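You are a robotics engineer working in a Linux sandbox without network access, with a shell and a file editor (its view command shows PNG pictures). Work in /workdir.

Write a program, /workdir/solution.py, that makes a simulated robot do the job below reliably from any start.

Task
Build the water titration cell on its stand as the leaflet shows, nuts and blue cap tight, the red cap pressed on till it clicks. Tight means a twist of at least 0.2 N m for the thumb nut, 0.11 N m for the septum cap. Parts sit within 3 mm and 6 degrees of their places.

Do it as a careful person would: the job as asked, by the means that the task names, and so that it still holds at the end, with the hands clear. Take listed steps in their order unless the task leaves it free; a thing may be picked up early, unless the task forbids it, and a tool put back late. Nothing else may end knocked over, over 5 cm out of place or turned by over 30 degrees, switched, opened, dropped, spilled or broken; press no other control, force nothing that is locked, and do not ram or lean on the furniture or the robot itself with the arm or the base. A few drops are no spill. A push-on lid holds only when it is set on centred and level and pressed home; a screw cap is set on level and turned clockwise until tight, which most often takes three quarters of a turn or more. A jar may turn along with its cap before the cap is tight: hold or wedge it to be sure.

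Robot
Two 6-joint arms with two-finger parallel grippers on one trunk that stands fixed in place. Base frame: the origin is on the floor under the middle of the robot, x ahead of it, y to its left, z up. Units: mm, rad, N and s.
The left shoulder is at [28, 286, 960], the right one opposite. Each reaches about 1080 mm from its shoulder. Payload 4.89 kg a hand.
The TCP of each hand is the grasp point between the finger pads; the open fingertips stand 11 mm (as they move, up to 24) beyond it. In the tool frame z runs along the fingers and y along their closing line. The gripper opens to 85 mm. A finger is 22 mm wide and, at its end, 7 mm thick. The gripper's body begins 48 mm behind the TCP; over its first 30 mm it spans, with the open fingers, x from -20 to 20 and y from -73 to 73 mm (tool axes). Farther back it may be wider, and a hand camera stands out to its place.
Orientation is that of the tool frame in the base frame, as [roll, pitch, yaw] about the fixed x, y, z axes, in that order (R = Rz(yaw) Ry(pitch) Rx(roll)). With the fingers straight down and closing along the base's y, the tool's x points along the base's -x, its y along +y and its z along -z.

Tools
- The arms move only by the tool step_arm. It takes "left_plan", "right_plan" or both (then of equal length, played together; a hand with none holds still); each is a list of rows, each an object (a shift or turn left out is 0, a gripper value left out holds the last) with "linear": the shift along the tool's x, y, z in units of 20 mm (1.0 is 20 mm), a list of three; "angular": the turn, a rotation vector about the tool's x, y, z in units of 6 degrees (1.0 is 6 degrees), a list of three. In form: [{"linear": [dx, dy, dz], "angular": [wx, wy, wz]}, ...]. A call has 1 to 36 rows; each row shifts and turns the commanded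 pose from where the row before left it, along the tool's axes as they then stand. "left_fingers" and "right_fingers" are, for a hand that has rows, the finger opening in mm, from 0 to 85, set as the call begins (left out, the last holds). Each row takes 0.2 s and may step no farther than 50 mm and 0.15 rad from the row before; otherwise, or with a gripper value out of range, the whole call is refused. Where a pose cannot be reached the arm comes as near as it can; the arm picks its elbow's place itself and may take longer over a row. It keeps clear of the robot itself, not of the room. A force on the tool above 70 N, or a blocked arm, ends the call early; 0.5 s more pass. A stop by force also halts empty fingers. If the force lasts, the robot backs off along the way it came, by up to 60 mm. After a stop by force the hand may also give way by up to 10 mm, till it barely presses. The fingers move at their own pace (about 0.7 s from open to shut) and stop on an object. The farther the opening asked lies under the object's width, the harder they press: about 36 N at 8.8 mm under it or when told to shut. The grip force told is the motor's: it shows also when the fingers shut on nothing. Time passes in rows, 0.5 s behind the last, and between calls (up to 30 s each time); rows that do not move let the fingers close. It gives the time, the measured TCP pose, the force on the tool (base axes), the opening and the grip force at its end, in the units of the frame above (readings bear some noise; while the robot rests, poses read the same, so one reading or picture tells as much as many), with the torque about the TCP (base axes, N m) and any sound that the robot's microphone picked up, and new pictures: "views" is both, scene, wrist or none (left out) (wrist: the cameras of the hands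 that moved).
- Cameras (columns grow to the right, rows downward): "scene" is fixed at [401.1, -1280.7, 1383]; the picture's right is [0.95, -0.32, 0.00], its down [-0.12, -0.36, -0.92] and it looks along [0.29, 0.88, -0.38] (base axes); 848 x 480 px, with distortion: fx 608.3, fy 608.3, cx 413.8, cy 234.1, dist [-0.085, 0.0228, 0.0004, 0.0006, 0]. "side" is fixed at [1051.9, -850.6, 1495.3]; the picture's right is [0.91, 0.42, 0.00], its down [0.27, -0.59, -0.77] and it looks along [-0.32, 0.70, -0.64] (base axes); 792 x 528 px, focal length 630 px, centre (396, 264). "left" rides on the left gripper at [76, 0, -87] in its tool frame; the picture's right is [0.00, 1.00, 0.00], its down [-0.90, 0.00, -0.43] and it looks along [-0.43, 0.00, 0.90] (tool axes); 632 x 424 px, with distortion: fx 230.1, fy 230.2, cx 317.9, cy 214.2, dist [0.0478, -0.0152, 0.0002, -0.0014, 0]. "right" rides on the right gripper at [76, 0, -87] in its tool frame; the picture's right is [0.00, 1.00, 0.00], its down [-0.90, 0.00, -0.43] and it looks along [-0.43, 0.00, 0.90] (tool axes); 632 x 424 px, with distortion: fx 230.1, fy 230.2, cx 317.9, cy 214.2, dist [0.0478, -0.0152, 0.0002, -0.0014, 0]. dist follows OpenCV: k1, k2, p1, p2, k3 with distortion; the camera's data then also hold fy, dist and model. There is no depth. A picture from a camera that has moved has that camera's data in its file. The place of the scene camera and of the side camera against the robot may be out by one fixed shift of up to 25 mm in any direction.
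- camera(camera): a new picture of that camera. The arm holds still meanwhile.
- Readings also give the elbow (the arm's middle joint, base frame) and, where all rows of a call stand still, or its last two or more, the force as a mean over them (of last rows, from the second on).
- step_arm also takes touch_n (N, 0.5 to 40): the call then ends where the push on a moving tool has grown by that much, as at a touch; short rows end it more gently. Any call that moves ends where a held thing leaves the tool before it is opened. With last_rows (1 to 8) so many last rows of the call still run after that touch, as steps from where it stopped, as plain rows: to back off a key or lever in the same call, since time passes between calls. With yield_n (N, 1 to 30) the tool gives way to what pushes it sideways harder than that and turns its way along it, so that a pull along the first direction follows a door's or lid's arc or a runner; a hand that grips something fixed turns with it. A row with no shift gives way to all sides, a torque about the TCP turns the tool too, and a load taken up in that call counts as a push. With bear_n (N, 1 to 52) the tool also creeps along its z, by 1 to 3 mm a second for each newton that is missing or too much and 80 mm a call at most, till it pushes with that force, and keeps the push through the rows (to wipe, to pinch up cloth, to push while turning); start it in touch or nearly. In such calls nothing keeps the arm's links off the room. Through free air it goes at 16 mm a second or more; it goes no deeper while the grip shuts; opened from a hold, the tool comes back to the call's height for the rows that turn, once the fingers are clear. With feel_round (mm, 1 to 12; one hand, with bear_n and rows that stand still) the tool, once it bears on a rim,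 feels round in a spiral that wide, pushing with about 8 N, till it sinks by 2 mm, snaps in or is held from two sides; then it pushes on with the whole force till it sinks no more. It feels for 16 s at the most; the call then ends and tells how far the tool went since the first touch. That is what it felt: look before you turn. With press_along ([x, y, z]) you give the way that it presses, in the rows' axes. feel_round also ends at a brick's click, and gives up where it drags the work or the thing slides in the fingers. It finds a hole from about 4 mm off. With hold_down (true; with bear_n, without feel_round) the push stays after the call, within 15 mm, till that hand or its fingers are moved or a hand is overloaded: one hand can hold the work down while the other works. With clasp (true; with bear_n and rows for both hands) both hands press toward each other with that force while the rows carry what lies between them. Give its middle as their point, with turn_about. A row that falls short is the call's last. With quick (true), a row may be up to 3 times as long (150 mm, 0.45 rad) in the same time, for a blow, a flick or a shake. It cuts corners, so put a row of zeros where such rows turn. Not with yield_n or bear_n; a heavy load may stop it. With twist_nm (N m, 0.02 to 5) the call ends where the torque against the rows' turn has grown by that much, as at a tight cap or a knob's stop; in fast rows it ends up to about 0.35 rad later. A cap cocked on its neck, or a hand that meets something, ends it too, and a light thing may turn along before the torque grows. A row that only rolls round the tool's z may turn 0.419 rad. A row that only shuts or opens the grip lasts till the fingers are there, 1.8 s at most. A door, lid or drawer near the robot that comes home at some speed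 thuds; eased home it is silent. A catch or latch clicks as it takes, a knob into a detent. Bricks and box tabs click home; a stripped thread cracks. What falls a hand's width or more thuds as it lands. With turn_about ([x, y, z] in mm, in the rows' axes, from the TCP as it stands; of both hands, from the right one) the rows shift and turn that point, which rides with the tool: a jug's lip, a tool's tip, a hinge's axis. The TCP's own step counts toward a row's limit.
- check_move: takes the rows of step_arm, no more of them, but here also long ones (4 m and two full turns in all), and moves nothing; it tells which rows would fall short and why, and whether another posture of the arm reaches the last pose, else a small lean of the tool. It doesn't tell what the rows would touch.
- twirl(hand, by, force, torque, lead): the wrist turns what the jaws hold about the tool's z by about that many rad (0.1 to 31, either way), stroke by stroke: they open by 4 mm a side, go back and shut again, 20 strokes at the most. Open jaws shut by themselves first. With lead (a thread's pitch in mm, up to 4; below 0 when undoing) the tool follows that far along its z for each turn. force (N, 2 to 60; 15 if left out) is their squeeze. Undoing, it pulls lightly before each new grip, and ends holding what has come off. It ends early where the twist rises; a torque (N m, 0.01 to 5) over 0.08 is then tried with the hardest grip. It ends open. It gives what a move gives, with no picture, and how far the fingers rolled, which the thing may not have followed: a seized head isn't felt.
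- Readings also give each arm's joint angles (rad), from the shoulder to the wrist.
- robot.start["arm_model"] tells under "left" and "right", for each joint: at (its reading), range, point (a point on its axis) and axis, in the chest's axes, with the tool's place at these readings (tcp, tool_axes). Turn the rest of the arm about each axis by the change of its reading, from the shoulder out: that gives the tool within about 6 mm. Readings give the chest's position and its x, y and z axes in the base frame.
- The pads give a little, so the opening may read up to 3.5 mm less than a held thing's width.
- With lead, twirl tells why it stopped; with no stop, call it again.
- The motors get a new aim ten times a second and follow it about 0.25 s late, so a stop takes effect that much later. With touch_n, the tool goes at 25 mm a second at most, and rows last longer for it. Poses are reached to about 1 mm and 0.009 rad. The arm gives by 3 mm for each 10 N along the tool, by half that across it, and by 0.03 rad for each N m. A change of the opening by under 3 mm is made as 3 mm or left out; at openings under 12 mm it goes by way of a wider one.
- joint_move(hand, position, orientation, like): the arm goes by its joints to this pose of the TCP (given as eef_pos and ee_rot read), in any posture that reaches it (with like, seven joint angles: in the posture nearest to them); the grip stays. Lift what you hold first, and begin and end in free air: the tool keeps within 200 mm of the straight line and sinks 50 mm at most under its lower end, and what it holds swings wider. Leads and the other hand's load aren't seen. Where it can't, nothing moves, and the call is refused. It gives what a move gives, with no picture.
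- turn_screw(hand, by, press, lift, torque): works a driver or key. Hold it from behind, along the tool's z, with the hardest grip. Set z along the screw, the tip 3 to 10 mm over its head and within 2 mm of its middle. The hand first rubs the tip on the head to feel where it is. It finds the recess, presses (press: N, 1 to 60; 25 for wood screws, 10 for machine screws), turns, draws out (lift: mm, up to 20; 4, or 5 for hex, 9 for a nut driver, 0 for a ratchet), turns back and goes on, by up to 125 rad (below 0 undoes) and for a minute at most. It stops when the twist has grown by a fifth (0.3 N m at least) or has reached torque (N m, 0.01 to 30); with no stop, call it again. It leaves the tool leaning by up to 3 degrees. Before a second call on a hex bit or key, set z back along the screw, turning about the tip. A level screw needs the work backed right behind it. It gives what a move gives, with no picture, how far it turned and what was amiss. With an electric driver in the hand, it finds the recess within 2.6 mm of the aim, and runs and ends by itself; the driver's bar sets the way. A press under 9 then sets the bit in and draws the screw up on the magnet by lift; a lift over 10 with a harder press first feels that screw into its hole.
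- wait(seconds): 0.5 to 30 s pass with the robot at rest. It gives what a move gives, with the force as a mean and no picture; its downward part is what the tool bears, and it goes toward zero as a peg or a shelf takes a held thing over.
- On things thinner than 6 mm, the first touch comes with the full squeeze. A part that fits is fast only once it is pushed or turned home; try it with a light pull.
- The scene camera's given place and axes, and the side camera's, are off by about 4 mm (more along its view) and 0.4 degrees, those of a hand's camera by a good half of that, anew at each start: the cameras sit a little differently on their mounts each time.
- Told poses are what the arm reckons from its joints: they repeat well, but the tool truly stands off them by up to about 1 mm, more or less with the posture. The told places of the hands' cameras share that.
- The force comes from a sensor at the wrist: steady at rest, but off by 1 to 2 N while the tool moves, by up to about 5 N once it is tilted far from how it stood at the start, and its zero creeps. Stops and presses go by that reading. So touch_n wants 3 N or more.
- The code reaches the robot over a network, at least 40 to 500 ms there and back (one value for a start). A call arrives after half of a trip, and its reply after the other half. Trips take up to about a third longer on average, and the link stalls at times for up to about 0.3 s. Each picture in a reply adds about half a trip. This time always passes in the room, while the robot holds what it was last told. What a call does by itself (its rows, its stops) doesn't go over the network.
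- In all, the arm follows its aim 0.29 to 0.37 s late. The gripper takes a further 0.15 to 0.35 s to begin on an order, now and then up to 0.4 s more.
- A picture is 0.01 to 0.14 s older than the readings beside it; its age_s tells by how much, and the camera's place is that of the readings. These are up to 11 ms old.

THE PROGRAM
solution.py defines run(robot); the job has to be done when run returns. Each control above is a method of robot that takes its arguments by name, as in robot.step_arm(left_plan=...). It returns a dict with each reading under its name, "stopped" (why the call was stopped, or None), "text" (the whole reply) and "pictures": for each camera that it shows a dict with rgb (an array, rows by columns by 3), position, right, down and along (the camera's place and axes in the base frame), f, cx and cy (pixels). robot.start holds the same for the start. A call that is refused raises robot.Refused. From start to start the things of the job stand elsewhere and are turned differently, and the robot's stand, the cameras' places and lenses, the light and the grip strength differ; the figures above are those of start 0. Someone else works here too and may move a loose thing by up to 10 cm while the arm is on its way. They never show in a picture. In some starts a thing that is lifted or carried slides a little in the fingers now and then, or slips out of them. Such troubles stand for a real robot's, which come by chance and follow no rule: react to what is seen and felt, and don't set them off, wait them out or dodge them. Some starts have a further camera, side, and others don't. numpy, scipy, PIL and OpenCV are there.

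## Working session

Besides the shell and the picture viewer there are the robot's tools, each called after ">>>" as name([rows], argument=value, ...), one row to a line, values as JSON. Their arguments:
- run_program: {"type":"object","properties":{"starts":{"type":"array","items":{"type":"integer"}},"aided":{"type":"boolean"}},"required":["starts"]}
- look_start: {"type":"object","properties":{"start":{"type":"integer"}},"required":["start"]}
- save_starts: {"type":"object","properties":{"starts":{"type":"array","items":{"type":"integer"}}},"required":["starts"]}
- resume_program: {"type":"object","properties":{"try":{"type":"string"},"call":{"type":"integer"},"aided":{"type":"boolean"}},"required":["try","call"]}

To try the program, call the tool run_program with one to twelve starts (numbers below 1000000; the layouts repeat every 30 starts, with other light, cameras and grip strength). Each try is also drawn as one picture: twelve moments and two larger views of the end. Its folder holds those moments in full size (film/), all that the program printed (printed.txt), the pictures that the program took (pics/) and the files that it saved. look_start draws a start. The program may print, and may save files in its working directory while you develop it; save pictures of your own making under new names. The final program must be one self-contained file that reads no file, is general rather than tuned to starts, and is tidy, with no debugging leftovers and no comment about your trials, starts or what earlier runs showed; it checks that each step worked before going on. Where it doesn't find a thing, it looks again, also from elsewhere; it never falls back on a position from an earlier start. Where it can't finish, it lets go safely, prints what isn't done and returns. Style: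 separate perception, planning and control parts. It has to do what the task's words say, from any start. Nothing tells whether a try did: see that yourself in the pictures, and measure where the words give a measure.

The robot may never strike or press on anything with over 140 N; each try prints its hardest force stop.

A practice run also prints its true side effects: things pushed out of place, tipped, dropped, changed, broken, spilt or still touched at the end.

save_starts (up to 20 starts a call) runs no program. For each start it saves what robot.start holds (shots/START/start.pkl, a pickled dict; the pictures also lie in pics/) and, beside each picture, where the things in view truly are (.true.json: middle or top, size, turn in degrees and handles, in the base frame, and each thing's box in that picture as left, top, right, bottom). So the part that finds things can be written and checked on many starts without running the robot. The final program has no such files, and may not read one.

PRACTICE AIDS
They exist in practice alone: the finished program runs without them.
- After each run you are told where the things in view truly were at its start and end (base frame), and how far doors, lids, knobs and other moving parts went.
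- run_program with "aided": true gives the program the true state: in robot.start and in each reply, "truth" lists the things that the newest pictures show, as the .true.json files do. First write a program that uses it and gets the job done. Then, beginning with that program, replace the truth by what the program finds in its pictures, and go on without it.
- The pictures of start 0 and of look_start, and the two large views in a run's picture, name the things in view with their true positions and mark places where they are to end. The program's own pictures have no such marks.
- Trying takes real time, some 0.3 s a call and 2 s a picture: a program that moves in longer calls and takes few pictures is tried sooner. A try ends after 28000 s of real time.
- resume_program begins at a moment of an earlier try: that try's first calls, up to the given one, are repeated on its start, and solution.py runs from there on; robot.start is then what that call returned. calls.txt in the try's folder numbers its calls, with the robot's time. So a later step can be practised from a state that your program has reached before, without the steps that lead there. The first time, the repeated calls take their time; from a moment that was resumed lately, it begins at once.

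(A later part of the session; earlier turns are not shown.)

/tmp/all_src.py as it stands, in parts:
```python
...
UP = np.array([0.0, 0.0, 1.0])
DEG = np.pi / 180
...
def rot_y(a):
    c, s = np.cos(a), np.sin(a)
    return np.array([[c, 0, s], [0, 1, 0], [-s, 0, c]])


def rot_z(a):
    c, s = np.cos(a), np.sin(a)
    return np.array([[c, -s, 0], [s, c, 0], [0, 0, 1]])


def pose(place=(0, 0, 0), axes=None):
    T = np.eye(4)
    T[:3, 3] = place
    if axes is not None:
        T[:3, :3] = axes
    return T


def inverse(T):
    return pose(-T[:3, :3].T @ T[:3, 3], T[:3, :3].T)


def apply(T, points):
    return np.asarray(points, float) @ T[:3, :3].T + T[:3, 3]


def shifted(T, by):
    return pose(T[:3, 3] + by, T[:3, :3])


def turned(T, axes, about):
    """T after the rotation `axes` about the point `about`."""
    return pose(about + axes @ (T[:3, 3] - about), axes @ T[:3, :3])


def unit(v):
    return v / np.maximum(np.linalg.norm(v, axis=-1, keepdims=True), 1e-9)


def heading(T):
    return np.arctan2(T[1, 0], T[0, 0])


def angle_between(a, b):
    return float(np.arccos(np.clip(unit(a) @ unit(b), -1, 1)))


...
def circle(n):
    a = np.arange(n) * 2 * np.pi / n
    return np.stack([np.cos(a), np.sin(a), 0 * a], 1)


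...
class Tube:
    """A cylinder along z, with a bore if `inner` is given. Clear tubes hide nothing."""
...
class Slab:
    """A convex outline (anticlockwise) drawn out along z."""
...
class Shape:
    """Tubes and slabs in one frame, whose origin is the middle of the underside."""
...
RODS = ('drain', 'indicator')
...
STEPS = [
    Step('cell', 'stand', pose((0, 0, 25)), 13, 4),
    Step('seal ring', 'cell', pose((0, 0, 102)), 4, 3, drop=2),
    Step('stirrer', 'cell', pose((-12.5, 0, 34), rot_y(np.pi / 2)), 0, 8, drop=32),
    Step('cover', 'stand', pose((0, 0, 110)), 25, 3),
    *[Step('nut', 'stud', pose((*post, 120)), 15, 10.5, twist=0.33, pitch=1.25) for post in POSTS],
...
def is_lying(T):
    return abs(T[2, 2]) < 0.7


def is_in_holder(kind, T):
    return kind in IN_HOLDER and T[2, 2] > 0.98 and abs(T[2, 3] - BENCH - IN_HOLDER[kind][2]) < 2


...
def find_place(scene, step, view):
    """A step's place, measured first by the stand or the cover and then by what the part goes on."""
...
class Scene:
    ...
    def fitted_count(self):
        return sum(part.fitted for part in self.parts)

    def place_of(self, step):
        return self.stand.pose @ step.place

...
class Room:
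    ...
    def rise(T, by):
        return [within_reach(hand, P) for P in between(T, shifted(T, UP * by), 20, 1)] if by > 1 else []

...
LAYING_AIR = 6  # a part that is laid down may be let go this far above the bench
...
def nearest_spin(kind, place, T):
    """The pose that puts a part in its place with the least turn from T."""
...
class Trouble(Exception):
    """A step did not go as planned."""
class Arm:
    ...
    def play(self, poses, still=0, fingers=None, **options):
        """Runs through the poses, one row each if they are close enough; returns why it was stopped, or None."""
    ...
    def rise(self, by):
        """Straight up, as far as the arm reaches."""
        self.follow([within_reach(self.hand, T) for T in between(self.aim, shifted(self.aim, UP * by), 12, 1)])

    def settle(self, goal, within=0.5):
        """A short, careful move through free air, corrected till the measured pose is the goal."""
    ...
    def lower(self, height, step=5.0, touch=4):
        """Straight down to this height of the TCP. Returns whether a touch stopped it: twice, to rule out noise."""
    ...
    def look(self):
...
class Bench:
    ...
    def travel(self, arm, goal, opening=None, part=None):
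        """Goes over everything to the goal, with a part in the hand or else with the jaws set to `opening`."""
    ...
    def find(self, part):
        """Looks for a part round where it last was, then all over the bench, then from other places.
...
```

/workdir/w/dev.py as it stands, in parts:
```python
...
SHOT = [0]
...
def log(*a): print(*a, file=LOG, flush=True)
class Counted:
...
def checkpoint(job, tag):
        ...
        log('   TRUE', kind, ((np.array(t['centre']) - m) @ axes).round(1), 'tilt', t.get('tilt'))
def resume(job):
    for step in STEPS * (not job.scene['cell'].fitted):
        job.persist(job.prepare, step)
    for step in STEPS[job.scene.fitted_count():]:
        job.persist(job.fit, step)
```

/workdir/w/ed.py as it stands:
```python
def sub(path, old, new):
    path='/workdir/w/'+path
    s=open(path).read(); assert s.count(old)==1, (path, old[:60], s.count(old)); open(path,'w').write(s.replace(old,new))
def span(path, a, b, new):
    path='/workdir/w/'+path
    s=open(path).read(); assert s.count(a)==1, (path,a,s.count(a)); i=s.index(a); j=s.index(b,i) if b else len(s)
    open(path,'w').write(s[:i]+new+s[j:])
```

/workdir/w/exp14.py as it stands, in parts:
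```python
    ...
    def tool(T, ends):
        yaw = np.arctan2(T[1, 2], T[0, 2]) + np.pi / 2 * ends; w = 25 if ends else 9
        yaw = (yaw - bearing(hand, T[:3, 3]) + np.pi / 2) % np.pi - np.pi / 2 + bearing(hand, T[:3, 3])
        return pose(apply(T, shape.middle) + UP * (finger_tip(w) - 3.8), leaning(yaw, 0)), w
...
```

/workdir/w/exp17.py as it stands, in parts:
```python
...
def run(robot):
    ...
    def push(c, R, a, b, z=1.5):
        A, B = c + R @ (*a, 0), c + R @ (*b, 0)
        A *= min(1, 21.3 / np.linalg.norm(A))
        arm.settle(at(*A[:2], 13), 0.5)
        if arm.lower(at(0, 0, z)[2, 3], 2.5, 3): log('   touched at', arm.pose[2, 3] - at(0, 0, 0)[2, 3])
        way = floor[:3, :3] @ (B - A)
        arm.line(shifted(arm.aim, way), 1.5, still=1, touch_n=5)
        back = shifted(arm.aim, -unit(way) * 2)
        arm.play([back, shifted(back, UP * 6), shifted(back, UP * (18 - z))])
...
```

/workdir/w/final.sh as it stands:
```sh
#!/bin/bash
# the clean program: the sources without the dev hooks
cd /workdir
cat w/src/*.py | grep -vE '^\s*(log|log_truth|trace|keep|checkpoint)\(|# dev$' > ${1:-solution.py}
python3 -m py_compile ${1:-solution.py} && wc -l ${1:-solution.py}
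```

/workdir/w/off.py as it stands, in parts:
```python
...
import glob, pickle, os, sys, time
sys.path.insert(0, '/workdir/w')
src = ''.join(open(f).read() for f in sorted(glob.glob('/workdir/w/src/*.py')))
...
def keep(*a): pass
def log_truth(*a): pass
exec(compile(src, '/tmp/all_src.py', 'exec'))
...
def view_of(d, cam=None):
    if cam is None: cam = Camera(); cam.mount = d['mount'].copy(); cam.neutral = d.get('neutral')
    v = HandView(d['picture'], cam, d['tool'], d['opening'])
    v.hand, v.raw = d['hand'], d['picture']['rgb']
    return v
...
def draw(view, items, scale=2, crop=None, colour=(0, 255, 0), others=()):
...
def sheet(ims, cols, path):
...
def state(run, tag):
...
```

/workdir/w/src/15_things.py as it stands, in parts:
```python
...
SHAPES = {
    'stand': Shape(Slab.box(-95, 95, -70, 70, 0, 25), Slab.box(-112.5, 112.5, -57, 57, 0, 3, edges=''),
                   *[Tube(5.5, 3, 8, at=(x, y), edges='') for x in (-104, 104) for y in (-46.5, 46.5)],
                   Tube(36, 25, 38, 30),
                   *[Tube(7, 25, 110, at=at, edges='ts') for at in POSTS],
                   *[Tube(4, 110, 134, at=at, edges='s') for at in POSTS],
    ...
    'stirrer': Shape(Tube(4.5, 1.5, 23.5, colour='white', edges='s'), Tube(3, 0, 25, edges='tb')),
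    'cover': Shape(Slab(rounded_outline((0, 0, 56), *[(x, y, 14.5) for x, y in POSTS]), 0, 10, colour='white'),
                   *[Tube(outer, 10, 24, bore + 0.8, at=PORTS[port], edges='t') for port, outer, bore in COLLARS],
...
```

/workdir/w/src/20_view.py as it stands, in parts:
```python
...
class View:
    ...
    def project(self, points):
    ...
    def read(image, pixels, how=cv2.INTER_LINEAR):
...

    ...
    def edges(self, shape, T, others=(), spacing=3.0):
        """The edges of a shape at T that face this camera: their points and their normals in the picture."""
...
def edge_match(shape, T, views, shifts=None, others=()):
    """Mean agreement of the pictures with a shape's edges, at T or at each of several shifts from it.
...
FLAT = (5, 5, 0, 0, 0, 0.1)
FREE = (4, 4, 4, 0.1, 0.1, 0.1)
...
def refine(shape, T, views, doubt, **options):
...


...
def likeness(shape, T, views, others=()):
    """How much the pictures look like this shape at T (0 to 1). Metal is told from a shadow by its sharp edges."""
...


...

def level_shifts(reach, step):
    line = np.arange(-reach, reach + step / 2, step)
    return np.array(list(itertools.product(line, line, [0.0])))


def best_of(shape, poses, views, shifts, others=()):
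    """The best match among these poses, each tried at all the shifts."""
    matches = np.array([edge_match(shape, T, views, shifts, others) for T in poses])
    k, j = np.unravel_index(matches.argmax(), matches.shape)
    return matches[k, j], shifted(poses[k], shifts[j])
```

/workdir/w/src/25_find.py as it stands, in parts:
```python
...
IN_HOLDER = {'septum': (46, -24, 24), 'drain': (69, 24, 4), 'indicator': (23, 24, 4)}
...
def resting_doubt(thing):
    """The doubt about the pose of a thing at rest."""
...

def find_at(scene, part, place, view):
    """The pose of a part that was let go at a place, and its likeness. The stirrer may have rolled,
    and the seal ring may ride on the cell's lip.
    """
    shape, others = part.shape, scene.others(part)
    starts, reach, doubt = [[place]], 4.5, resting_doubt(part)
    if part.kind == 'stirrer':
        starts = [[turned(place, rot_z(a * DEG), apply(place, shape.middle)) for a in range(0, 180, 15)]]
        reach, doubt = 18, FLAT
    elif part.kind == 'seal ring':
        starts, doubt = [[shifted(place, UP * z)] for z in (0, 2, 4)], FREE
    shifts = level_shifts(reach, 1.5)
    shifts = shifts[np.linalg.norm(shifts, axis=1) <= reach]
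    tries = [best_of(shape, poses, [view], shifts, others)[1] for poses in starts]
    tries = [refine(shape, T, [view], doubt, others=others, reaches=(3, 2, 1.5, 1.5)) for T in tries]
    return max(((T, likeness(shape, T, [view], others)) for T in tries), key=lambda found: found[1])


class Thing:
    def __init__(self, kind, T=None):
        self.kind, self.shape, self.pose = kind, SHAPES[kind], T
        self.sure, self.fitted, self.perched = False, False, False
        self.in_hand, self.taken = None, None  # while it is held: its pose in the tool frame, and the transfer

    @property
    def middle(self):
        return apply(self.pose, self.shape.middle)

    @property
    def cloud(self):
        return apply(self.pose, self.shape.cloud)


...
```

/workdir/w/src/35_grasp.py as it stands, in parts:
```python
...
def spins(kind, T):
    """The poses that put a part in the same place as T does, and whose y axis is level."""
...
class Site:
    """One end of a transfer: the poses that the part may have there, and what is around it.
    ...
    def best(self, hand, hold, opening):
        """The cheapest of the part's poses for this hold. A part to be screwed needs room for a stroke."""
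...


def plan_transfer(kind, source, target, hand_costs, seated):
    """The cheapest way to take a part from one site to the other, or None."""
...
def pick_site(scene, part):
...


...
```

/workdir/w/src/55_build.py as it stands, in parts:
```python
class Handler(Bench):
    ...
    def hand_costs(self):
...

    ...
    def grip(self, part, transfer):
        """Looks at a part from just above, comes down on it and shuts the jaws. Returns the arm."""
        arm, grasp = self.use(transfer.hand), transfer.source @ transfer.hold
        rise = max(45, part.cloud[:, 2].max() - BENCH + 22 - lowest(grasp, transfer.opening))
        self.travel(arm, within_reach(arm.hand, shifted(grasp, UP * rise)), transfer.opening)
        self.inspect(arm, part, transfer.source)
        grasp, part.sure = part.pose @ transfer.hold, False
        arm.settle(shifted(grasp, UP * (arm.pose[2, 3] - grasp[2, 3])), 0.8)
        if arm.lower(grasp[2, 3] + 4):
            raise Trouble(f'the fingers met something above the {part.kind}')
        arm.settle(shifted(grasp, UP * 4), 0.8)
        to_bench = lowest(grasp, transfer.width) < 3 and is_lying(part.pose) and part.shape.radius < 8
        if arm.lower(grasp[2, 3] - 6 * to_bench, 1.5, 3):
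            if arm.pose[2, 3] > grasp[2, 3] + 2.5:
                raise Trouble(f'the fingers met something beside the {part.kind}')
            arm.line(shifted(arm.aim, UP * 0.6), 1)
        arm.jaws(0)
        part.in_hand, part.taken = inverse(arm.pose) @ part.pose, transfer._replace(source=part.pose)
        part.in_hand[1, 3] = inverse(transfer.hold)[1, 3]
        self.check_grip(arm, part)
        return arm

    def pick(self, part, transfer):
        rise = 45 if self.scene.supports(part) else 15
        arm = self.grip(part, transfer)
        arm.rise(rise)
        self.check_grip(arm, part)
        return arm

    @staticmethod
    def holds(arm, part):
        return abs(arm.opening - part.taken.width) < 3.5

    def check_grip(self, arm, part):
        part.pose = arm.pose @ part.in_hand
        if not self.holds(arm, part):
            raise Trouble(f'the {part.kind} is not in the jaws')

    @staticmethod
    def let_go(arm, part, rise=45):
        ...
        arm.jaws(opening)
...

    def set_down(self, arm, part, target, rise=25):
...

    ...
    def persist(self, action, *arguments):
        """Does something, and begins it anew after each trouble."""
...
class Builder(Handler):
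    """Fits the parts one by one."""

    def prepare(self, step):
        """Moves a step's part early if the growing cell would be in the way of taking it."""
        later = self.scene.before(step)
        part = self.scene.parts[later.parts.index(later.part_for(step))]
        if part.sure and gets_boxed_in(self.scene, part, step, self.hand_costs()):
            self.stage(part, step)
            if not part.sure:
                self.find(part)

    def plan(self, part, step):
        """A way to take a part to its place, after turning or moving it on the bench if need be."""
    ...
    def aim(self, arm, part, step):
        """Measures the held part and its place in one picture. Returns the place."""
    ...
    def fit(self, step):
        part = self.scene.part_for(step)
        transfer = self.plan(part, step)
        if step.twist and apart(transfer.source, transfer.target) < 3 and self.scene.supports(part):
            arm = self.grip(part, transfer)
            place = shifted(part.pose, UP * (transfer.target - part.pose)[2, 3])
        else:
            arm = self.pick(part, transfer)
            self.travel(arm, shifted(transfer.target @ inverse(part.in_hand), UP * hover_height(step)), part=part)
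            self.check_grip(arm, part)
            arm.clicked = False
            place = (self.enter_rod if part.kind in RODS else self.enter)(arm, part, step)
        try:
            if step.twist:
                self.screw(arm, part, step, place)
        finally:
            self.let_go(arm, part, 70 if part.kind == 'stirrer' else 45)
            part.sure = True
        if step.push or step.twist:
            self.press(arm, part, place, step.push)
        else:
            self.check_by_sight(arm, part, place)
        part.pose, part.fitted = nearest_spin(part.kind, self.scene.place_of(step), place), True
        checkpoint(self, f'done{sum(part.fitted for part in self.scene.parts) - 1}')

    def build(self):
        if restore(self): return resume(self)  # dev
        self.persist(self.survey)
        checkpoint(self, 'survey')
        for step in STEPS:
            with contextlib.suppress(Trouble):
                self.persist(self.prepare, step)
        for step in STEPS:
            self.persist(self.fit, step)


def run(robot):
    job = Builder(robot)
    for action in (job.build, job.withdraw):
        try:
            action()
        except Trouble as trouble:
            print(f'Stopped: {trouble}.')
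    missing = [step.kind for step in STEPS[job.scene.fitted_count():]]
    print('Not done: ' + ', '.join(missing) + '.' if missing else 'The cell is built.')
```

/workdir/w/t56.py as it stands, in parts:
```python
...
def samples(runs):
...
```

```bash
cd /workdir/w; cat > /tmp/p1.py <<'EOF'
import sys; sys.path.insert(0,'/workdir/w')
from ed import *
# shapes
sub('src/15_things.py', """    'cover': Shape(Slab(rounded_outline""", """    'stirrer flanks': Shape(Tube(4.3, 3, 22, edges='s')),
    'cover': Shape(Slab(rounded_outline""")
# perception
sub('src/20_view.py', """def best_of(shape, poses, views, shifts, others=()):
    \"\"\"The best match among these poses, each tried at all the shifts.\"\"\"
    matches = np.array([edge_match(shape, T, views, shifts, others) for T in poses])
""", """def edge_contrast(shape, T, views, shifts, others=()):
    \"\"\"How much the pictures change across a shape's edges, at each of several shifts from T.\"\"\"
    total = np.zeros(len(shifts))
    for view in views:
        points, normals = view.edges(shape, T, others, 1.0)
        if len(points):
            pixels = view.project(points + shifts[:, None])
            ahead, behind = (view.read(view.rgb, pixels + by * normals) for by in (1.2, -1.2))
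            total += np.sqrt(np.linalg.norm(ahead - behind, axis=2)).mean(1)
    return total


def best_of(shape, poses, views, shifts, others=(), measure=edge_match):
    \"\"\"The best match among these poses, each tried at all the shifts.\"\"\"
    matches = np.array([measure(shape, T, views, shifts, others) for T in poses])
""")
sub('src/20_view.py', """def level_shifts(reach, step):
    line = np.arange(-reach, reach + step / 2, step)
    return np.array(list(itertools.product(line, line, [0.0])))
""", """def level_shifts(reach, step):
    line = np.arange(-reach, reach + step / 2, step)
    return np.array(list(itertools.product(line, line, [0.0])))


def shifts_within(reach, step):
    shifts = level_shifts(reach, step)
    return shifts[np.linalg.norm(shifts, axis=1) <= reach]
""")
span('src/25_find.py', "def find_at(scene, part, place, view):", "class Thing:", '''def find_stirrer(place, view, others):
    """The pose of the stirrer anywhere on the cell's floor. Its long flanks tell its turn best."""
    shape = SHAPES['stirrer']

    def turns(T, limit, step):
        return [turned(T, rot_z(a * DEG), apply(T, shape.middle)) for a in np.arange(-limit, limit + 0.1, step)]

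    _, T = best_of(shape, turns(place, 90, 15), [view], shifts_within(19.5, 1.5), others)
    _, T = best_of(shape, turns(T, 18, 3), [view], level_shifts(2.4, 0.4), others, edge_contrast)
    across = np.outer(np.arange(-1, 1.01, 0.1), np.cross(UP, T[:3, 2]))
    return best_of(SHAPES['stirrer flanks'], turns(T, 8, 0.5), [view], across, others, edge_contrast)[1]


def find_at(scene, part, place, view):
    """The pose of a part that was let go at a place, and its likeness. The seal ring may ride on the cell's lip."""
    shape, others = part.shape, scene.others(part)
    if part.kind == 'stirrer':
        tries = [find_stirrer(place, view, others)]
    else:
        lifts, doubt = ((0, 2, 4), FREE) if part.kind == 'seal ring' else ((0,), resting_doubt(part))
        tries = [best_of(shape, [shifted(place, UP * z)], [view], shifts_within(4.5, 1.5), others)[1] for z in lifts]
        tries = [refine(shape, T, [view], doubt, others=others, reaches=(3, 2, 1.5, 1.5)) for T in tries]
    return max(((T, likeness(shape, T, [view], others)) for T in tries), key=lambda found: found[1])


def find_hole(scene, rod, view):
    """How far a rod's hole in the holder lies from where its tip was thought to stand."""
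    holder = scene.holder
    T = refine(holder.shape, holder.pose, [view], FLAT, others=scene.others(holder))
    return np.clip(apply(T, IN_HOLDER[rod.kind]) - rod.taken.source[:3, 3], -4, 4) * (1, 1, 0)


''')
with open('/workdir/w/src/35_grasp.py','a') as f: f.write('''

# The stirrer is nudged with the drain tube's tip, which has this much room round the middle of the cell's floor.
# It touches the stirrer at a fixed distance from the stirrer's core, a stretch of its axis to both sides of its middle.
TIP_ROOM, TIP_DISTANCE, CORE = 20.5, 7, 8


def plan_borrowing(scene, rod, floor, hand_costs):
    """A way to hold a rod so that its tip reaches all over the cell's floor, or None."""
    clouds = [cloud + shift for cloud in scene.clouds(rod) for shift in TIP_ROOM * circle(6)]
    site = Site(spins(rod.kind, pose(floor + 3 * UP))[::2], clouds, [], 95, spare=28)
    return plan_transfer(rod.kind, pick_site(scene, rod), site, hand_costs, True)


def stirrer_offsets(T, place):
    """How far the stirrer at T is from its place, along itself and across, and the turn that it needs."""
    middle, axes = SHAPES['stirrer'].middle, np.column_stack([T[:3, 2], np.cross(UP, T[:3, 2])])
    x, y = place[:3, 2] @ axes
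    return *(apply(T, middle) - apply(place, middle)) @ axes, np.arctan2(y * np.sign(x), abs(x))


def is_centred(T, place, within=1.4):
    along, across, skew = stirrer_offsets(T, place)
    return np.hypot(along, across) < within and abs(skew) < 2 * within * DEG


def plan_nudge(T, place):
    """The next push on the stirrer at T: where the tip begins and ends.

    A push of 1 mm on a flank, 1 mm beside the middle, turns the stirrer by a 200th of a radian.
    """
    along, across, skew = stirrer_offsets(T, place)
    middle, axis, flank = apply(T, SHAPES['stirrer'].middle), T[:3, 2], np.cross(UP, T[:3, 2])
    inward, end = -np.copysign(1, across), np.copysign(1, along)
    straight = abs(skew) < 2.5 * DEG
    if 0.8 < abs(along) < 5 and (abs(across) < 0.8 and straight or abs(across) < 4 and abs(along) > 3):
        touch = middle + end * (CORE + TIP_DISTANCE) * axis
        return touch + 2.5 * end * axis, touch - along * axis
    if abs(along) >= 5 and abs(across) < 10:  # no room between its end and the wall: its other end is swung round
        lever, shift = -end * CORE, -inward * min(9, 13 - abs(across))
    elif abs(along) > 3:
        lever, shift = 0, -across
    elif abs(across) > 10:
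        lever, shift = 0, inward * (abs(across) - min(7, 200 / CORE * abs(skew)))
    else:
        needed = 200 / CORE * abs(skew)
        shift = -across if needed < abs(across) + 0.8 else inward * min(10, (abs(across) + needed) / 2)
        lever = np.clip(200 * skew / shift, -CORE, CORE)
    way = np.sign(shift) * flank
    touch = middle + lever * axis - TIP_DISTANCE * way
    return touch - 3 * way, touch + abs(shift) * (1 + lever ** 2 / 400) * way


def gap_to_stirrer(T, tip):
    """The level way from the tip to where it would touch the stirrer at T."""
    way = (apply(T, SHAPES['stirrer'].middle) - tip) * (1, 1, 0)
    way -= T[:3, 2] * np.clip(way @ T[:3, 2], -CORE, CORE)
    return way - TIP_DISTANCE * unit(way)
''')
EOF
python3 /tmp/p1.py
cat > t58.py <<'EOF'
from off import *
rng=np.random.default_rng(0); shape=SHAPES['stirrer']; place=pose((-12.5,0,0),rot_y(np.pi/2))
def P(c,th): R=rot_z(th)@rot_y(np.pi/2); return pose(c-R@shape.middle,R)
def inside(c,th):
    u=rot_z(th)[:,0]
    for _ in range(20):
        for s in (1,-1):
            p=c+s*8*u; over=np.linalg.norm(p)+4.5-24.5
            if over>0:
                n=-unit(p); k=np.cross(s*8*u,n)[2]; f=over/(1+k*k/200); c=c+f*n; th+=f*k/200; u=rot_z(th)[:,0]
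    return c,th
def push(c,th,A,B,rho):
    for p in np.linspace(A,B,80):
        u=rot_z(th)[:,0]; e=np.clip((p-c)@u,-8,8); d=c+e*u-p; over=7-np.linalg.norm(d)
        if over>0:
            n=unit(d); n=unit(0.4*n+0.6*unit(B-A)); k=np.cross(e*u,n)[2]; f=over/(n@unit(d))/(1+0.5*k*k/rho); c=c+f*n; th+=f*k/rho
            c,th=inside(c,th)
    return c,th
def sim(c,th,verbose=False):
    bias=np.r_[rng.normal(0,0.8,2),0]; rho=rng.uniform(160,250); last=None
    for n in range(20):
        T=P(c+np.r_[rng.normal(0,0.35,2),0],th+rng.normal(0,0.7)*DEG)
        if last is not None: bias=bias-0.5*np.clip(gap_to_stirrer(T,last),-3,3)
        if verbose: print(n,np.round(stirrer_offsets(T,place),2),bias)
        if is_centred(T,place): return n,np.linalg.norm(c),abs((th+np.pi/2)%np.pi-np.pi/2)/DEG
        A,B=plan_nudge(T,place); A=A*min(1,TIP_ROOM/np.linalg.norm(A)); e=np.r_[rng.normal(0,0.3,2),0]
        c,th=push(c,th,A+bias+e,B+bias+e,rho); last=B
    return 20,np.linalg.norm(c),th
if __name__=='__main__':
  for name,a,b,t in (('near',3,5,15),('wall',2,16,30),('axial',11,8,30),('any',11,17,90)):
    R=[]
    for k in range(100):
        th=rng.uniform(-t,t)*DEG; c=rot_z(th)@(rng.uniform(-a,a),rng.uniform(-b,b) if name!='wall' else b,0)
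        R.append(sim(*inside(c,th)))
    R=np.array(R); print(name,np.bincount(R[:,0].astype(int)),R[:,1].max(),R[:,2].max())
EOF
python3 t58.py
```

```text
near [ 0 17 35 26 18  4] 1.761551513687383 3.288666746799968
wall [ 0  0 17 22 23 24  6  6  1  0  0  1] 1.6642953601016086 4.547904661427202
axial [ 0  3  9 10 13 16  5 10 12 14  3  3  1  1] 1.6274881553536207 3.4042830420858694
any [ 0  1  2  6  7  7  9 15 11 10 13  6  7  3  1  1  1] 1.7116595856498051 3.242025979022331
```

```bash
cd /workdir/w; cat > /tmp/p2.py <<'EOF'
import sys; sys.path.insert(0,'/workdir/w')
from ed import *
sub('src/55_build.py', """        self.check_grip(arm, part)
        arm.lower(goal[2, 3] - LAYING_AIR - 6, 2.5, 3)
        self.let_go(arm, part)
        part.pose, part.sure = target, not is_lying(target)
""", """        self.check_grip(arm, part)
        if part.kind in RODS and is_in_holder(part.kind, target):
            self.tap_for_hole(arm, goal)
        arm.lower(goal[2, 3] - LAYING_AIR - 6, 2.5, 3)
        self.let_go(arm, part)
        part.pose, part.sure = target, not is_lying(target)

    @staticmethod
    def tap_for_hole(arm, goal):
        \"\"\"Taps round with a held rod, which may have swung between the pads, till it enters its hole in the holder.\"\"\"
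        across = goal[:3, 1]
        for x, y in sorted(itertools.product(np.arange(-10, 11, 2.5), (0, 2, -2)), key=lambda s: abs(s[0]) + 3 * abs(s[1])):
            arm.settle(shifted(goal, x * np.cross(UP, across) + y * across + UP * (arm.pose - goal)[2, 3]))
            log('   TAP', x, y)
            if not arm.lower(goal[2, 3] + 14, 2.5, 3):
                return
            arm.rise(5)
        raise Trouble('the hole in the holder cannot be found')
""")
sub('src/55_build.py', """        part.pose, part.fitted = nearest_spin(part.kind, self.scene.place_of(step), place), True
        checkpoint(self, f'done{sum(part.fitted for part in self.scene.parts) - 1}')
""", """        if part.kind == 'stirrer':
            self.stirrer_centred = is_centred(part.pose, place, 1.2)
        part.pose, part.fitted = nearest_spin(part.kind, self.scene.place_of(step), place), True
        checkpoint(self, f'done{sum(part.fitted for part in self.scene.parts) - 1}')

    def borrow(self, rod, floor):
        \"\"\"Takes a rod and brings its tip over the cell's floor. Returns the arm and the tool's axes there.\"\"\"
        if not rod.sure:
            self.find(rod)
        transfer = plan_borrowing(self.scene, rod, floor, self.hand_costs())
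        if transfer is None:
            raise Trouble(f'there is no way to reach into the cell with the {rod.kind}')
        log('PLAN borrow', transfer.hand, round(transfer.cost, 1), 'tilt', [round(angle_between(-(T @ transfer.hold)[:3, 2], UP) / DEG) for T in transfer[3:5]])
        arm = self.pick(rod, transfer)
        if is_in_holder(rod.kind, rod.taken.source):
            off = find_hole(self.scene, rod, arm.look())
            log('   HOLE', off @ arm.pose[:3, :3])
            rod.pose, rod.taken = shifted(rod.pose, off), rod.taken._replace(source=shifted(rod.taken.source, off))
            rod.in_hand = inverse(arm.pose) @ rod.pose
        self.travel(arm, shifted(transfer.target @ inverse(rod.in_hand), UP * 95), part=rod)
        self.check_grip(arm, rod)
        return arm

    @staticmethod
    def tip_over(arm, rod, point):
        \"\"\"The tool's pose, turned as it is now, in which a held rod's tip is at a point.\"\"\"
        return shifted(arm.aim, point - (arm.aim @ rod.in_hand)[:3, 3])

    def nudge(self, arm, rod, floor, start, end):
        \"\"\"Lowers a held rod's tip beside the stirrer, pushes and lifts it off. Returns where the tip got to.\"\"\"
        out = (start - floor) * (1, 1, 0)
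        start = floor + out * min(1, TIP_ROOM / np.linalg.norm(out))
        above = self.tip_over(arm, rod, start + UP * 16)
        arm.settle(above)
        if arm.lower(above[2, 3] - 13, 2.5, 3):
            log('   touched at', round(arm.pose[2, 3] - above[2, 3] + 16, 1))
            arm.line(shifted(arm.aim, UP * 0.8), 1)
        way = (end - start) * (1, 1, 0)
        stop = arm.line(shifted(arm.aim, way), 1.5, still=1, touch_n=5)  # dev
        if stop: log('   push stopped')  # dev
        reached, back = (arm.pose @ rod.in_hand)[:3, 3], shifted(arm.aim, -2 * unit(way))
        arm.play([back, shifted(back, UP * 6), shifted(back, UP * 14)])
        return reached

    def centre_stirrer(self, step):
        \"\"\"The stirrer rolls as it lands, out of the fingers' reach. It is nudged to its place with the drain tube.\"\"\"
        scene, rod, depth = self.scene, self.scene['drain'], UP * SHAPES['stirrer'].radius
        place = scene.place_of(step)
        floor, tip = apply(place, SHAPES['stirrer'].middle) - depth, None
        arm = self.borrow(rod, floor)
        try:
            if arm.lower(self.tip_over(arm, rod, floor + UP * 30)[2, 3]):
                raise Trouble('the drain met something in the cell')
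            for left in range(18, -1, -1):
                aside = floor + UP * 30 - 14 * unit(arm.aim[:3, 0] * (1, 1, 0))
                arm.line(self.tip_over(arm, rod, aside), 8, still=2)
                view = arm.look()
                self.check_grip(arm, rod)
                place = find_place(scene, step, view)
                floor = apply(place, SHAPES['stirrer'].middle) - depth
                T = find_stirrer(place, view, scene.others(scene['stirrer']))
                log_bar(self, T, place, tip, view)
                self.stirrer_centred = is_centred(T, place)
                if self.stirrer_centred or not left:
                    break
                if tip is not None:  # where the stirrer came to lie tells where the tip truly is
                    rod.in_hand = inverse(arm.pose) @ shifted(rod.pose, np.clip(gap_to_stirrer(T, tip), -3, 3) / 2)
                tip = self.nudge(arm, rod, floor, *plan_nudge(T, place))
        finally:
            arm.rise(max(0, self.tip_over(arm, rod, floor + UP * 98)[2, 3] - arm.aim[2, 3]))
        self.check_grip(arm, rod)
        self.set_down(arm, rod, rod.taken.source, 40)
""")
sub('src/55_build.py', """        for step in STEPS:
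            self.persist(self.fit, step)
""", """        for step in STEPS:
            self.persist(self.fit, step)
            if step.kind == 'stirrer' and not self.stirrer_centred:
                with contextlib.suppress(Trouble):
                    self.persist(self.centre_stirrer, step)
            if step.kind == STOP_AFTER: return  # dev
""")
sub('src/55_build.py', '''    """Fits the parts one by one."""

''', '''    """Fits the parts one by one."""

    stirrer_centred = False

''')
sub('src/55_build.py', """        stop = arm.line(shifted(arm.aim, way), 1.5, still=1, touch_n=5)  # dev
        if stop: log('   push stopped')  # dev
""", """        arm.line(shifted(arm.aim, way), 1.5, still=1, touch_n=5)
""")
sub('src/55_build.py', """    missing = [step.kind for step in STEPS[job.scene.fitted_count():]]
""", """    missing = ['centring the stirrer'] * (not job.stirrer_centred)
    missing += [step.kind for step in STEPS[job.scene.fitted_count():]]
""")
sub('final.sh', "log_truth|", "log_truth|log_bar|")
sub('lib7.py' if 'def resume' in open('/workdir/w/lib7.py').read() else 'dev.py', """    for step in STEPS[job.scene.fitted_count():]:
        job.persist(job.fit, step)
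""", """    if job.scene.fitted_count() == 3:
        with contextlib.suppress(Trouble): job.persist(job.centre_stirrer, STEPS[2])
        if STOP_AFTER == 'stirrer': return
    for step in STEPS[job.scene.fitted_count():]:
        job.persist(job.fit, step)
        if step.kind == 'stirrer' and not job.stirrer_centred:
            with contextlib.suppress(Trouble): job.persist(job.centre_stirrer, step)
        if step.kind == STOP_AFTER: return
STOP_AFTER = None
def truth_of(name):
    return next((t for t in getattr(Counted, 'truth', []) if t['name'] == name), None)
def log_bar(job, T, place, tip, view):
    a, b, s = stirrer_offsets(T, place); sh = SHAPES['stirrer']; t = truth_of('cell stirrer'); rod = job.scene['drain']; d = truth_of('drain tube'); cell = truth_of('titration cell')
    c = apply(T, sh.middle); g = apply(place, sh.middle); R = view.tool[:3, :3]
    extra = ()
    if t:
        tc = np.array(t['centre'], float); grid = np.round((g[:2] - (20, 20)) / 50) * 50 + 20
        extra = ('| true', (tc[:2] - grid).round(1), (t['yaw'] + 180) % 180 - 90, 'err', ((c - tc) @ R)[:2].round(1), round((np.arctan2(T[1, 2], T[0, 2]) / DEG - t['yaw'] + 90) % 180 - 90, 1), 'goal', ((np.r_[g[:2] - grid, 0]) @ R)[:2].round(1), 'cell', cell and (np.array(cell['centre'][:2]) - grid).round(1), 'rod', d and ((np.array(d['centre']) - rod.middle) @ R).round(1))
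        with open('bar.txt', 'a') as f: print(SHOT[0], *t['centre'], t['yaw'], file=f)
    log('BAR', f'a {a:.1f} b {b:.1f} skew {s / DEG:.1f} m {likeness(sh, T, [view], job.scene.others(job.scene["stirrer"])):.2f}', 'gap', None if tip is None else (gap_to_stirrer(T, tip) @ R)[:2].round(1), *extra)
""")
open('/workdir/w/exp18.py','w').write('''
STOP_AFTER = 'stirrer'
_run = run
def run(robot): _run(Counted(robot))
''')
EOF
python3 /tmp/p2.py; grep -n "def log_bar" *.py; sed -i 's/^def log_truth(\*a): pass/def log_truth(*a): pass\ndef log_bar(*a): pass/' off.py; ./build.sh exp18.py 038_start625 done2
cat > t59.py <<'EOF'
from off import *
for s in range(620,632):
    sc=state(f'038_start{s}','done2'); rod=sc['drain']; t=time.time()
    floor=apply(sc.place_of(STEPS[2]),SHAPES['stirrer'].middle)-UP*4.5
    tr=plan_borrowing(sc,rod,floor,{'left':0,'right':0})
    print(s,tr and (tr.hand,round(tr.cost,1),[round(angle_between(-(T @ tr.hold)[:3, 2], UP) / DEG) for T in tr[3:5]],round(heading(tr.target@tr.hold)/DEG)),round(time.time()-t,1))
EOF
python3 t59.py
```

```text
dev.py:77:def log_bar(job, T, place, tip, view):
{'tag': 'done2', 'call': 76, 'things': [{'kind': '
620 ('right', np.float64(4.6), [10, 8], -150) 1.5
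621 ('right', np.float64(3.2), [1, 0], -150) 1.0
622 ('right', np.float64(3.2), [1, 0], -150) 1.0
623 ('right', np.float64(5.2), [9, 8], -150) 1.3
624 ('right', np.float64(4.4), [10, 8], -150) 1.4
625 ('right', np.float64(3.2), [1, 0], 150) 2.4
626 ('right', np.float64(3.1), [2, 0], -150) 1.6
627 ('right', np.float64(3.2), [2, 0], -150) 0.9
628 ('right', np.float64(3.1), [2, 0], -150) 1.0
629 ('right', np.float64(3.3), [2, 0], -150) 1.0
630 ('right', np.float64(4.5), [8, 8], -150) 1.3
631 ('right', np.float64(4.6), [10, 8], -150) 1.4
```

>>> resume_program(try="038_start625", call=76, aided=true)

```text
start 625: the program ran to its end; ended at 1039 s after 453 calls; force stops 0; side effects: none; picture: runs/043_start625/film.png
truly, at the start (base frame, mm): titration cell middle [749.0, -438.0, 780.0], turned -85.0 degrees; cell stirrer middle [548.0, -642.0, 745.0], turned -168.0 degrees; seal ring middle [973.0, -405.0, 744.0], turned -41.0 degrees; cell cover middle [622.0, -269.0, 752.0], turned 159.0 degrees; septum middle [351.0, -634.0, 771.0], turned -147.0 degrees; electrode bush middle [321.0, -773.0, 752.0], turned 65.0 degrees; bored stopper middle [432.0, -469.0, 751.0], turned -94.0 degrees; indicator electrode middle [397.0, -661.0, 794.0], turned -147.0 degrees; drain tube middle [357.0, -685.0, 788.0], turned -147.0 degrees; generator electrode middle [416.0, -410.0, 783.0], turned -21.0 degrees; drying tube middle [497.0, -439.0, 775.0], turned -102.0 degrees; thumb nut middle [597.0, -688.0, 747.0], turned -49.0 degrees; thumb nut middle [618.0, -632.0, 747.0], turned -81.0 degrees; septum cap middle [231.0, -580.0, 750.0], turned 13.0 degrees; drying tube cap middle [261.0, -706.0, 746.0], turned 15.0 degrees
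truly, at the end (base frame, mm): titration cell middle [595.0, -495.0, 806.0], turned -84.0 degrees; cell stirrer middle [582.0, -482.0, 775.0], turned -137.0 degrees; seal ring middle [595.0, -495.0, 846.0], turned -71.0 degrees; cell cover middle [622.0, -269.0, 752.0], turned 159.0 degrees; septum middle [352.0, -634.0, 771.0], turned -147.0 degrees; electrode bush middle [321.0, -773.0, 752.0], turned 65.0 degrees; bored stopper middle [432.0, -469.0, 751.0], turned -94.0 degrees; indicator electrode middle [397.0, -661.0, 794.0], turned -147.0 degrees; drain tube middle [405.0, -802.0, 745.0], turned -155.0 degrees; generator electrode middle [416.0, -410.0, 783.0], turned -21.0 degrees; drying tube middle [497.0, -439.0, 775.0], turned -102.0 degrees; thumb nut middle [597.0, -688.0, 747.0], turned -49.0 degrees; thumb nut middle [618.0, -632.0, 747.0], turned -81.0 degrees; septum cap middle [231.0, -580.0, 750.0], turned 13.0 degrees; drying tube cap middle [261.0, -706.0, 746.0], turned 15.0 degrees; electrode holder middle [403.0, -629.0, 755.0], turned -147.0 degrees
Trying again, as the hole in the holder cannot be found.
Trying again, as there is no way to reach into the cell with the drain.
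Trying again, as there is no way to reach into the cell with the drain.
Trying again, as there is no way to reach into the cell with the drain.
Trying again, as there is no way to reach into the cell with the drain.
Trying again, as there is no way to reach into the cell with the drain.
Not done: centring the stirrer, cover, nut, nut, septum, blue cap, stopper, bush, drain, indicator, generator, drying tube, red cap.
```

```bash
cd /workdir; grep -E "BAR|touched|HOLE|PLAN|TROUBLE|TAP" runs/043_start625/log.txt | cut -c1-220 | head -70
```

```text
PLAN borrow right 3.2 tilt [1, 0]
   HOLE [-1.09 -0.73  0.01]
BAR a -3.0 b -16.4 skew 2.0 m 0.09 gap None | true [13. -3.] -45.0 err [-0.7  2.2] -1.8 goal [-28.2  -1.4] cell [ 24. -15.] rod [0.6 1.1 0.2]
   touched at 9.7
BAR a -3.0 b -16.4 skew 2.0 m 0.12 gap [1.2 0.4] | true [13. -3.] -45.0 err [-0.8  2.1] -1.9 goal [-28.3  -1.5] cell [ 24. -15.] rod [1.  0.5 0.7]
   touched at 9.6
BAR a -1.3 b -16.4 skew 0.5 m 0.08 gap [1.4 0.4] | true [13. -3.] -45.0 err [-0.2  0. ] -0.3 goal [-28.5  -1.8] cell [ 24. -15.] rod [ 0.7  0.7 -0.6]
   touched at 9.9
BAR a -2.1 b -16.4 skew 3.0 m 0.07 gap [1.6 0.5] | true [13. -3.] -45.0 err [-0.5  1.6] -2.8 goal [-28.2  -1.7] cell [ 24. -15.] rod [-0.9  0.7  0.1]
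   touched at 9.8
BAR a -0.4 b -16.4 skew 1.5 m 0.09 gap [1.1 0.3] | true [13. -3.] -45.0 err [ 0.2 -0.4] -1.3 goal [-28.2  -1.3] cell [ 24. -15.] rod [-1.7 -0.1 -0.3]
   touched at 9.9
BAR a -0.6 b -16.5 skew 1.5 m 0.06 gap [2.4 0.7] | true [13. -3.] -45.0 err [ 0.1 -0.4] -1.2 goal [-28.3  -1.6] cell [ 24. -15.] rod [-2.  -0.   0.2]
   touched at 9.8
BAR a -1.1 b -16.9 skew 2.5 m 0.09 gap [1.9 0.6] | true [13. -2.] -45.0 err [-0.3 -0.1] -2.3 goal [-28.4  -1.2] cell [ 24. -15.] rod [-3.1  0.2 -0.5]
   touched at 9.8
BAR a -0.4 b -16.8 skew -0.0 m 0.07 gap [1.4 0.4] | true [12. -3.] -45.0 err [-0.5 -0.2] 0.2 goal [-28.5  -1.3] cell [ 24. -15.] rod [-4.2 -0.2 -0.5]
   touched at 9.7
BAR a -0.6 b -16.9 skew 0.5 m 0.07 gap [3.7 1. ] | true [12. -3.] -45.0 err [-0.2  0.1] -0.2 goal [-28.2  -1.3] cell [ 24. -15.] rod [-4.3 -1.   0.3]
BAR a -0.2 b -18.0 skew 0.5 m 0.07 gap [3.6 1. ] | true [11. -2.] -47.0 err [-0.4  0.1] 1.6 goal [-28.2  -1.1] cell [ 23. -14.] rod [-6.6 -1.5  0.5]
BAR a -1.0 b -18.2 skew 3.5 m 0.04 gap [3.3 1.1] | true [11. -2.] -47.0 err [-0.9  1.4] -1.4 goal [-28.4  -1.4] cell [ 23. -14.] rod [-8.7 -1.5 -0. ]
BAR a -1.9 b -18.2 skew 2.5 m 0.08 gap [2.1 0.6] | true [11. -2.] -47.0 err [-0.9  1.9] -0.3 goal [-28.3  -1.4] cell [ 23. -14.] rod [-10.1  -2.1  -0.3]
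BAR a -2.4 b -18.3 skew 2.5 m 0.08 gap [2.7 0.8] | true [11. -2.] -47.0 err [-1.   2.7] -0.4 goal [-28.4  -1.1] cell [ 23. -14.] rod [-11.   -2.5  -0.5]
BAR a -2.5 b -18.3 skew 1.5 m 0.06 gap [1.9 0.5] | true [11. -2.] -47.0 err [-0.9  2.3] 0.6 goal [-28.3  -1. ] cell [ 23. -14.] rod [-12.1  -2.7  -0.4]
BAR a -2.0 b -18.2 skew 2.5 m 0.06 gap [4.1 1.2] | true [11. -2.] -47.0 err [-0.9  2.1] -0.3 goal [-28.3  -1.1] cell [ 24. -15.] rod [-13.7  -3.    0.2]
BAR a -0.9 b -17.0 skew 1.0 m 0.06 gap [1.8 0.5] | true [12. -2.] -47.0 err [-0.8  0. ] 1.1 goal [-28.2  -0.9] cell [ 25. -15.] rod [-15.5  -4.1   0.2]
BAR a -2.7 b -17.1 skew 1.5 m 0.05 gap [3.2 0.9] | true [12. -2.] -47.0 err [-1.   1.8] 0.6 goal [-28.1  -0.9] cell [ 25. -15.] rod [-16.   -4.   -0.3]
BAR a -2.7 b -17.2 skew 2.0 m 0.06 gap [2.9 0.9] | true [12. -2.] -47.0 err [-1.1  1.9] 0.1 goal [-28.2  -1.2] cell [ 25. -15.] rod [-17.2  -3.8  -0.2]
BAR a -1.3 b -17.0 skew -1.5 m 0.06 gap [2.  0.5] | true [12. -2.] -47.0 err [-0.7 -0.4] 3.6 goal [-28.4  -1.2] cell [ 25. -15.] rod [-17.2  -4.7   0.3]
   TAP 0.0 0
   TAP -2.5 0
   TAP 2.5 0
   TAP -5.0 0
   TAP 5.0 0
   TAP 0.0 2
   TAP 0.0 -2
   TAP -7.5 0
   TAP 7.5 0
   TAP -2.5 2
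   TAP -2.5 -2
   TAP 2.5 2
   TAP 2.5 -2
   TAP -10.0 0
   TAP 10.0 0
   TAP -5.0 2
   TAP -5.0 -2
   TAP 5.0 2
   TAP 5.0 -2
   TAP -7.5 2
   TAP -7.5 -2
   TAP 7.5 2
   TAP 7.5 -2
   TAP -10.0 2
   TAP -10.0 -2
   TAP 10.0 2
   TAP 10.0 -2
TROUBLE the hole in the holder cannot be found
   TAP 0.0 0
   TAP -2.5 0
   TAP 2.5 0
   TAP -5.0 0
   TAP 5.0 0
   TAP 0.0 2
   TAP 0.0 -2
   TAP -7.5 0
   TAP 7.5 0
   TAP -2.5 2
   TAP -2.5 -2
   TAP 2.5 2
   TAP 2.5 -2
```

```bash
cd /workdir/w; cat > t60.py <<'EOF'
from t56 import *
run=sys.argv[1]; S=samples([run]); ims=[]
for k in map(int,sys.argv[2:]):
    run,d,st,T=S[k]; v=view_of(d); c=(apply(st,(0,0,34)),50)
    ims.append(draw(v,[],6,c))
    others=[(SHAPES[k],d['tool']@ih if ih is not None and not fi else P) for k,P,fi,ih in d['things'] if k!='stirrer']
    P=find_stirrer(st@STEPS[2].place,v,others)
    ims.append(draw(v,[(SHAPES['stirrer'],P),(SHAPES['cell'],st@STEPS[0].place)],6,c))
sheet(ims,2,'a.png')
EOF
python3 t60.py 043_start625 0; grep -n -A14 "^BAR a -3.0" ../runs/043_start625/log.txt | head -24 | cut -c1-200
```

```text
19:BAR a -3.0 b -16.4 skew 2.0 m 0.09 gap None | true [13. -3.] -45.0 err [-0.7  2.2] -1.8 goal [-28.2  -1.4] cell [ 24. -15.] rod [0.6 1.1 0.2]
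20-   #91 252s r [ 581.3 -478.9  881.8] off [ 0.3 -1.1  1.2] F [ 0.6  0.2 -0.4] T [-0.04  0.05 -0.01] w 11.9 41.6 {'touch_n': 6}  
21-   #92 253s r [ 581.9 -477.5  881.6] off [ 0.4 -0.7  1.4] F [ 0.   0.2 -0.2] T [ 0.   -0.03  0.  ] w 11.9 41.9 {'touch_n': 6}  
22-   #93 255s r [ 582.1 -477.5  875. ] off [ 0.6 -0.7  8.1] F [0.8 0.5 1.3] T [-0.04  0.08 -0.01] w 11.9 41.6 {'touch_n': 3} stopped in row 5 (right hand): touch 
23-   #94 257s r [ 582.1 -477.5  875. ] off [0.  0.  6.7] F [0.4 0.3 1.1] T [-0.04  0.03  0.01] w 11.9 41.3 {'touch_n': 3} stopped in row 3 (right hand): touch 
24-   touched at 9.7
25-   #95 258s r [ 582.  -477.6  875.9] off [-0.1 -0.1  0.1] F [0.3 0.3 0.2] T [-0.04  0.05  0.01] w 11.9 41.8   
26-   #96 261s r [ 590.6 -486.6  875.6] off [-1.2  0.2 -0.2] F [ 0.6  0.7 -0.1] T [-0.09  0.1   0.01] w 11.9 41.5 {'touch_n': 5}  
27-   #97 263s r [ 589.6 -485.2  889.6] off [-0.7  0.2 -0.2] F [ 0.2  0.2 -0.6] T [-0.05  0.02 -0.01] w 11.9 41.4   
28-   #98 265s r [ 605.6 -501.5  895.4] off [-0.6 -0.2  0.1] F [ 0.4  0.4 -0.2] T [-0.07  0.05 -0.02] w 11.9 41.9   
29-   shot 4
30-   mark [-0.11 -0.26] -0.06 0.54
31:BAR a -3.0 b -16.4 skew 2.0 m 0.12 gap [1.2 0.4] | true [13. -3.] -45.0 err [-0.8  2.1] -1.9 goal [-28.3  -1.5] cell [ 24. -15.] rod [1.  0.5 0.7]
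32-   #100 269s r [ 582.3 -478.2  880.7] off [-0.4 -0.4 -0.4] F [ 0.5 -0.1 -0.4] T [0.02 0.07 0.  ] w 11.9 42.2 {'touch_n': 6}  
33-   #101 270s r [ 582.3 -478.2  880.6] off [-0.4 -0.2 -1.2] F [ 0.4  0.1 -0.2] T [-0.02  0.06  0.02] w 11.9 41.9 {'touch_n': 6}  
34-   #102 272s r [ 582.7 -478.4  874.8] off [ 0.  -0.4  5.3] F [-0.1  0.6  1. ] T [-0.07  0.    0.  ] w 11.9 42.0 {'touch_n': 3} stopped in row 5 (right hand): touch 
35-   #103 274s r [ 582.6 -478.4  874.9] off [-0.1  0.   6.6] F [0.4 0.5 0.5] T [-0.09  0.05  0.  ] w 11.9 42.4 {'touch_n': 3} stopped in row 3 (right hand): touch 
36-   touched at 9.6
37-   #104 275s r [ 582.4 -478.3  876.1] off [-0.2  0.1  0.4] F [ 0.1  0.3 -0.3] T [-0.06  0.    0.  ] w 11.9 42.1   
38-   #105 278s r [ 591.8 -486.6  875.7] off [0.2 0.5 0. ] F [-0.4  0.2 -0.3] T [-0.06 -0.06  0.  ] w 11.9 41.4 {'touch_n': 5}  
39-   #106 280s r [ 590.5 -485.   889.4] off [ 0.3  0.7 -0.3] F [ 0.4  0.2 -0.4] T [-0.01  0.06  0.  ] w 11.9 41.6   
40-   #107 282s r [ 607.1 -501.4  895.6] off [0.4 0.5 0.3] F [ 0.5  0.4 -0.3] T [-0.06  0.04  0.  ] w 11.9 41.8   
41-   shot 5
42-   mark [-0.03 -0.38] 0.04 0.52
```

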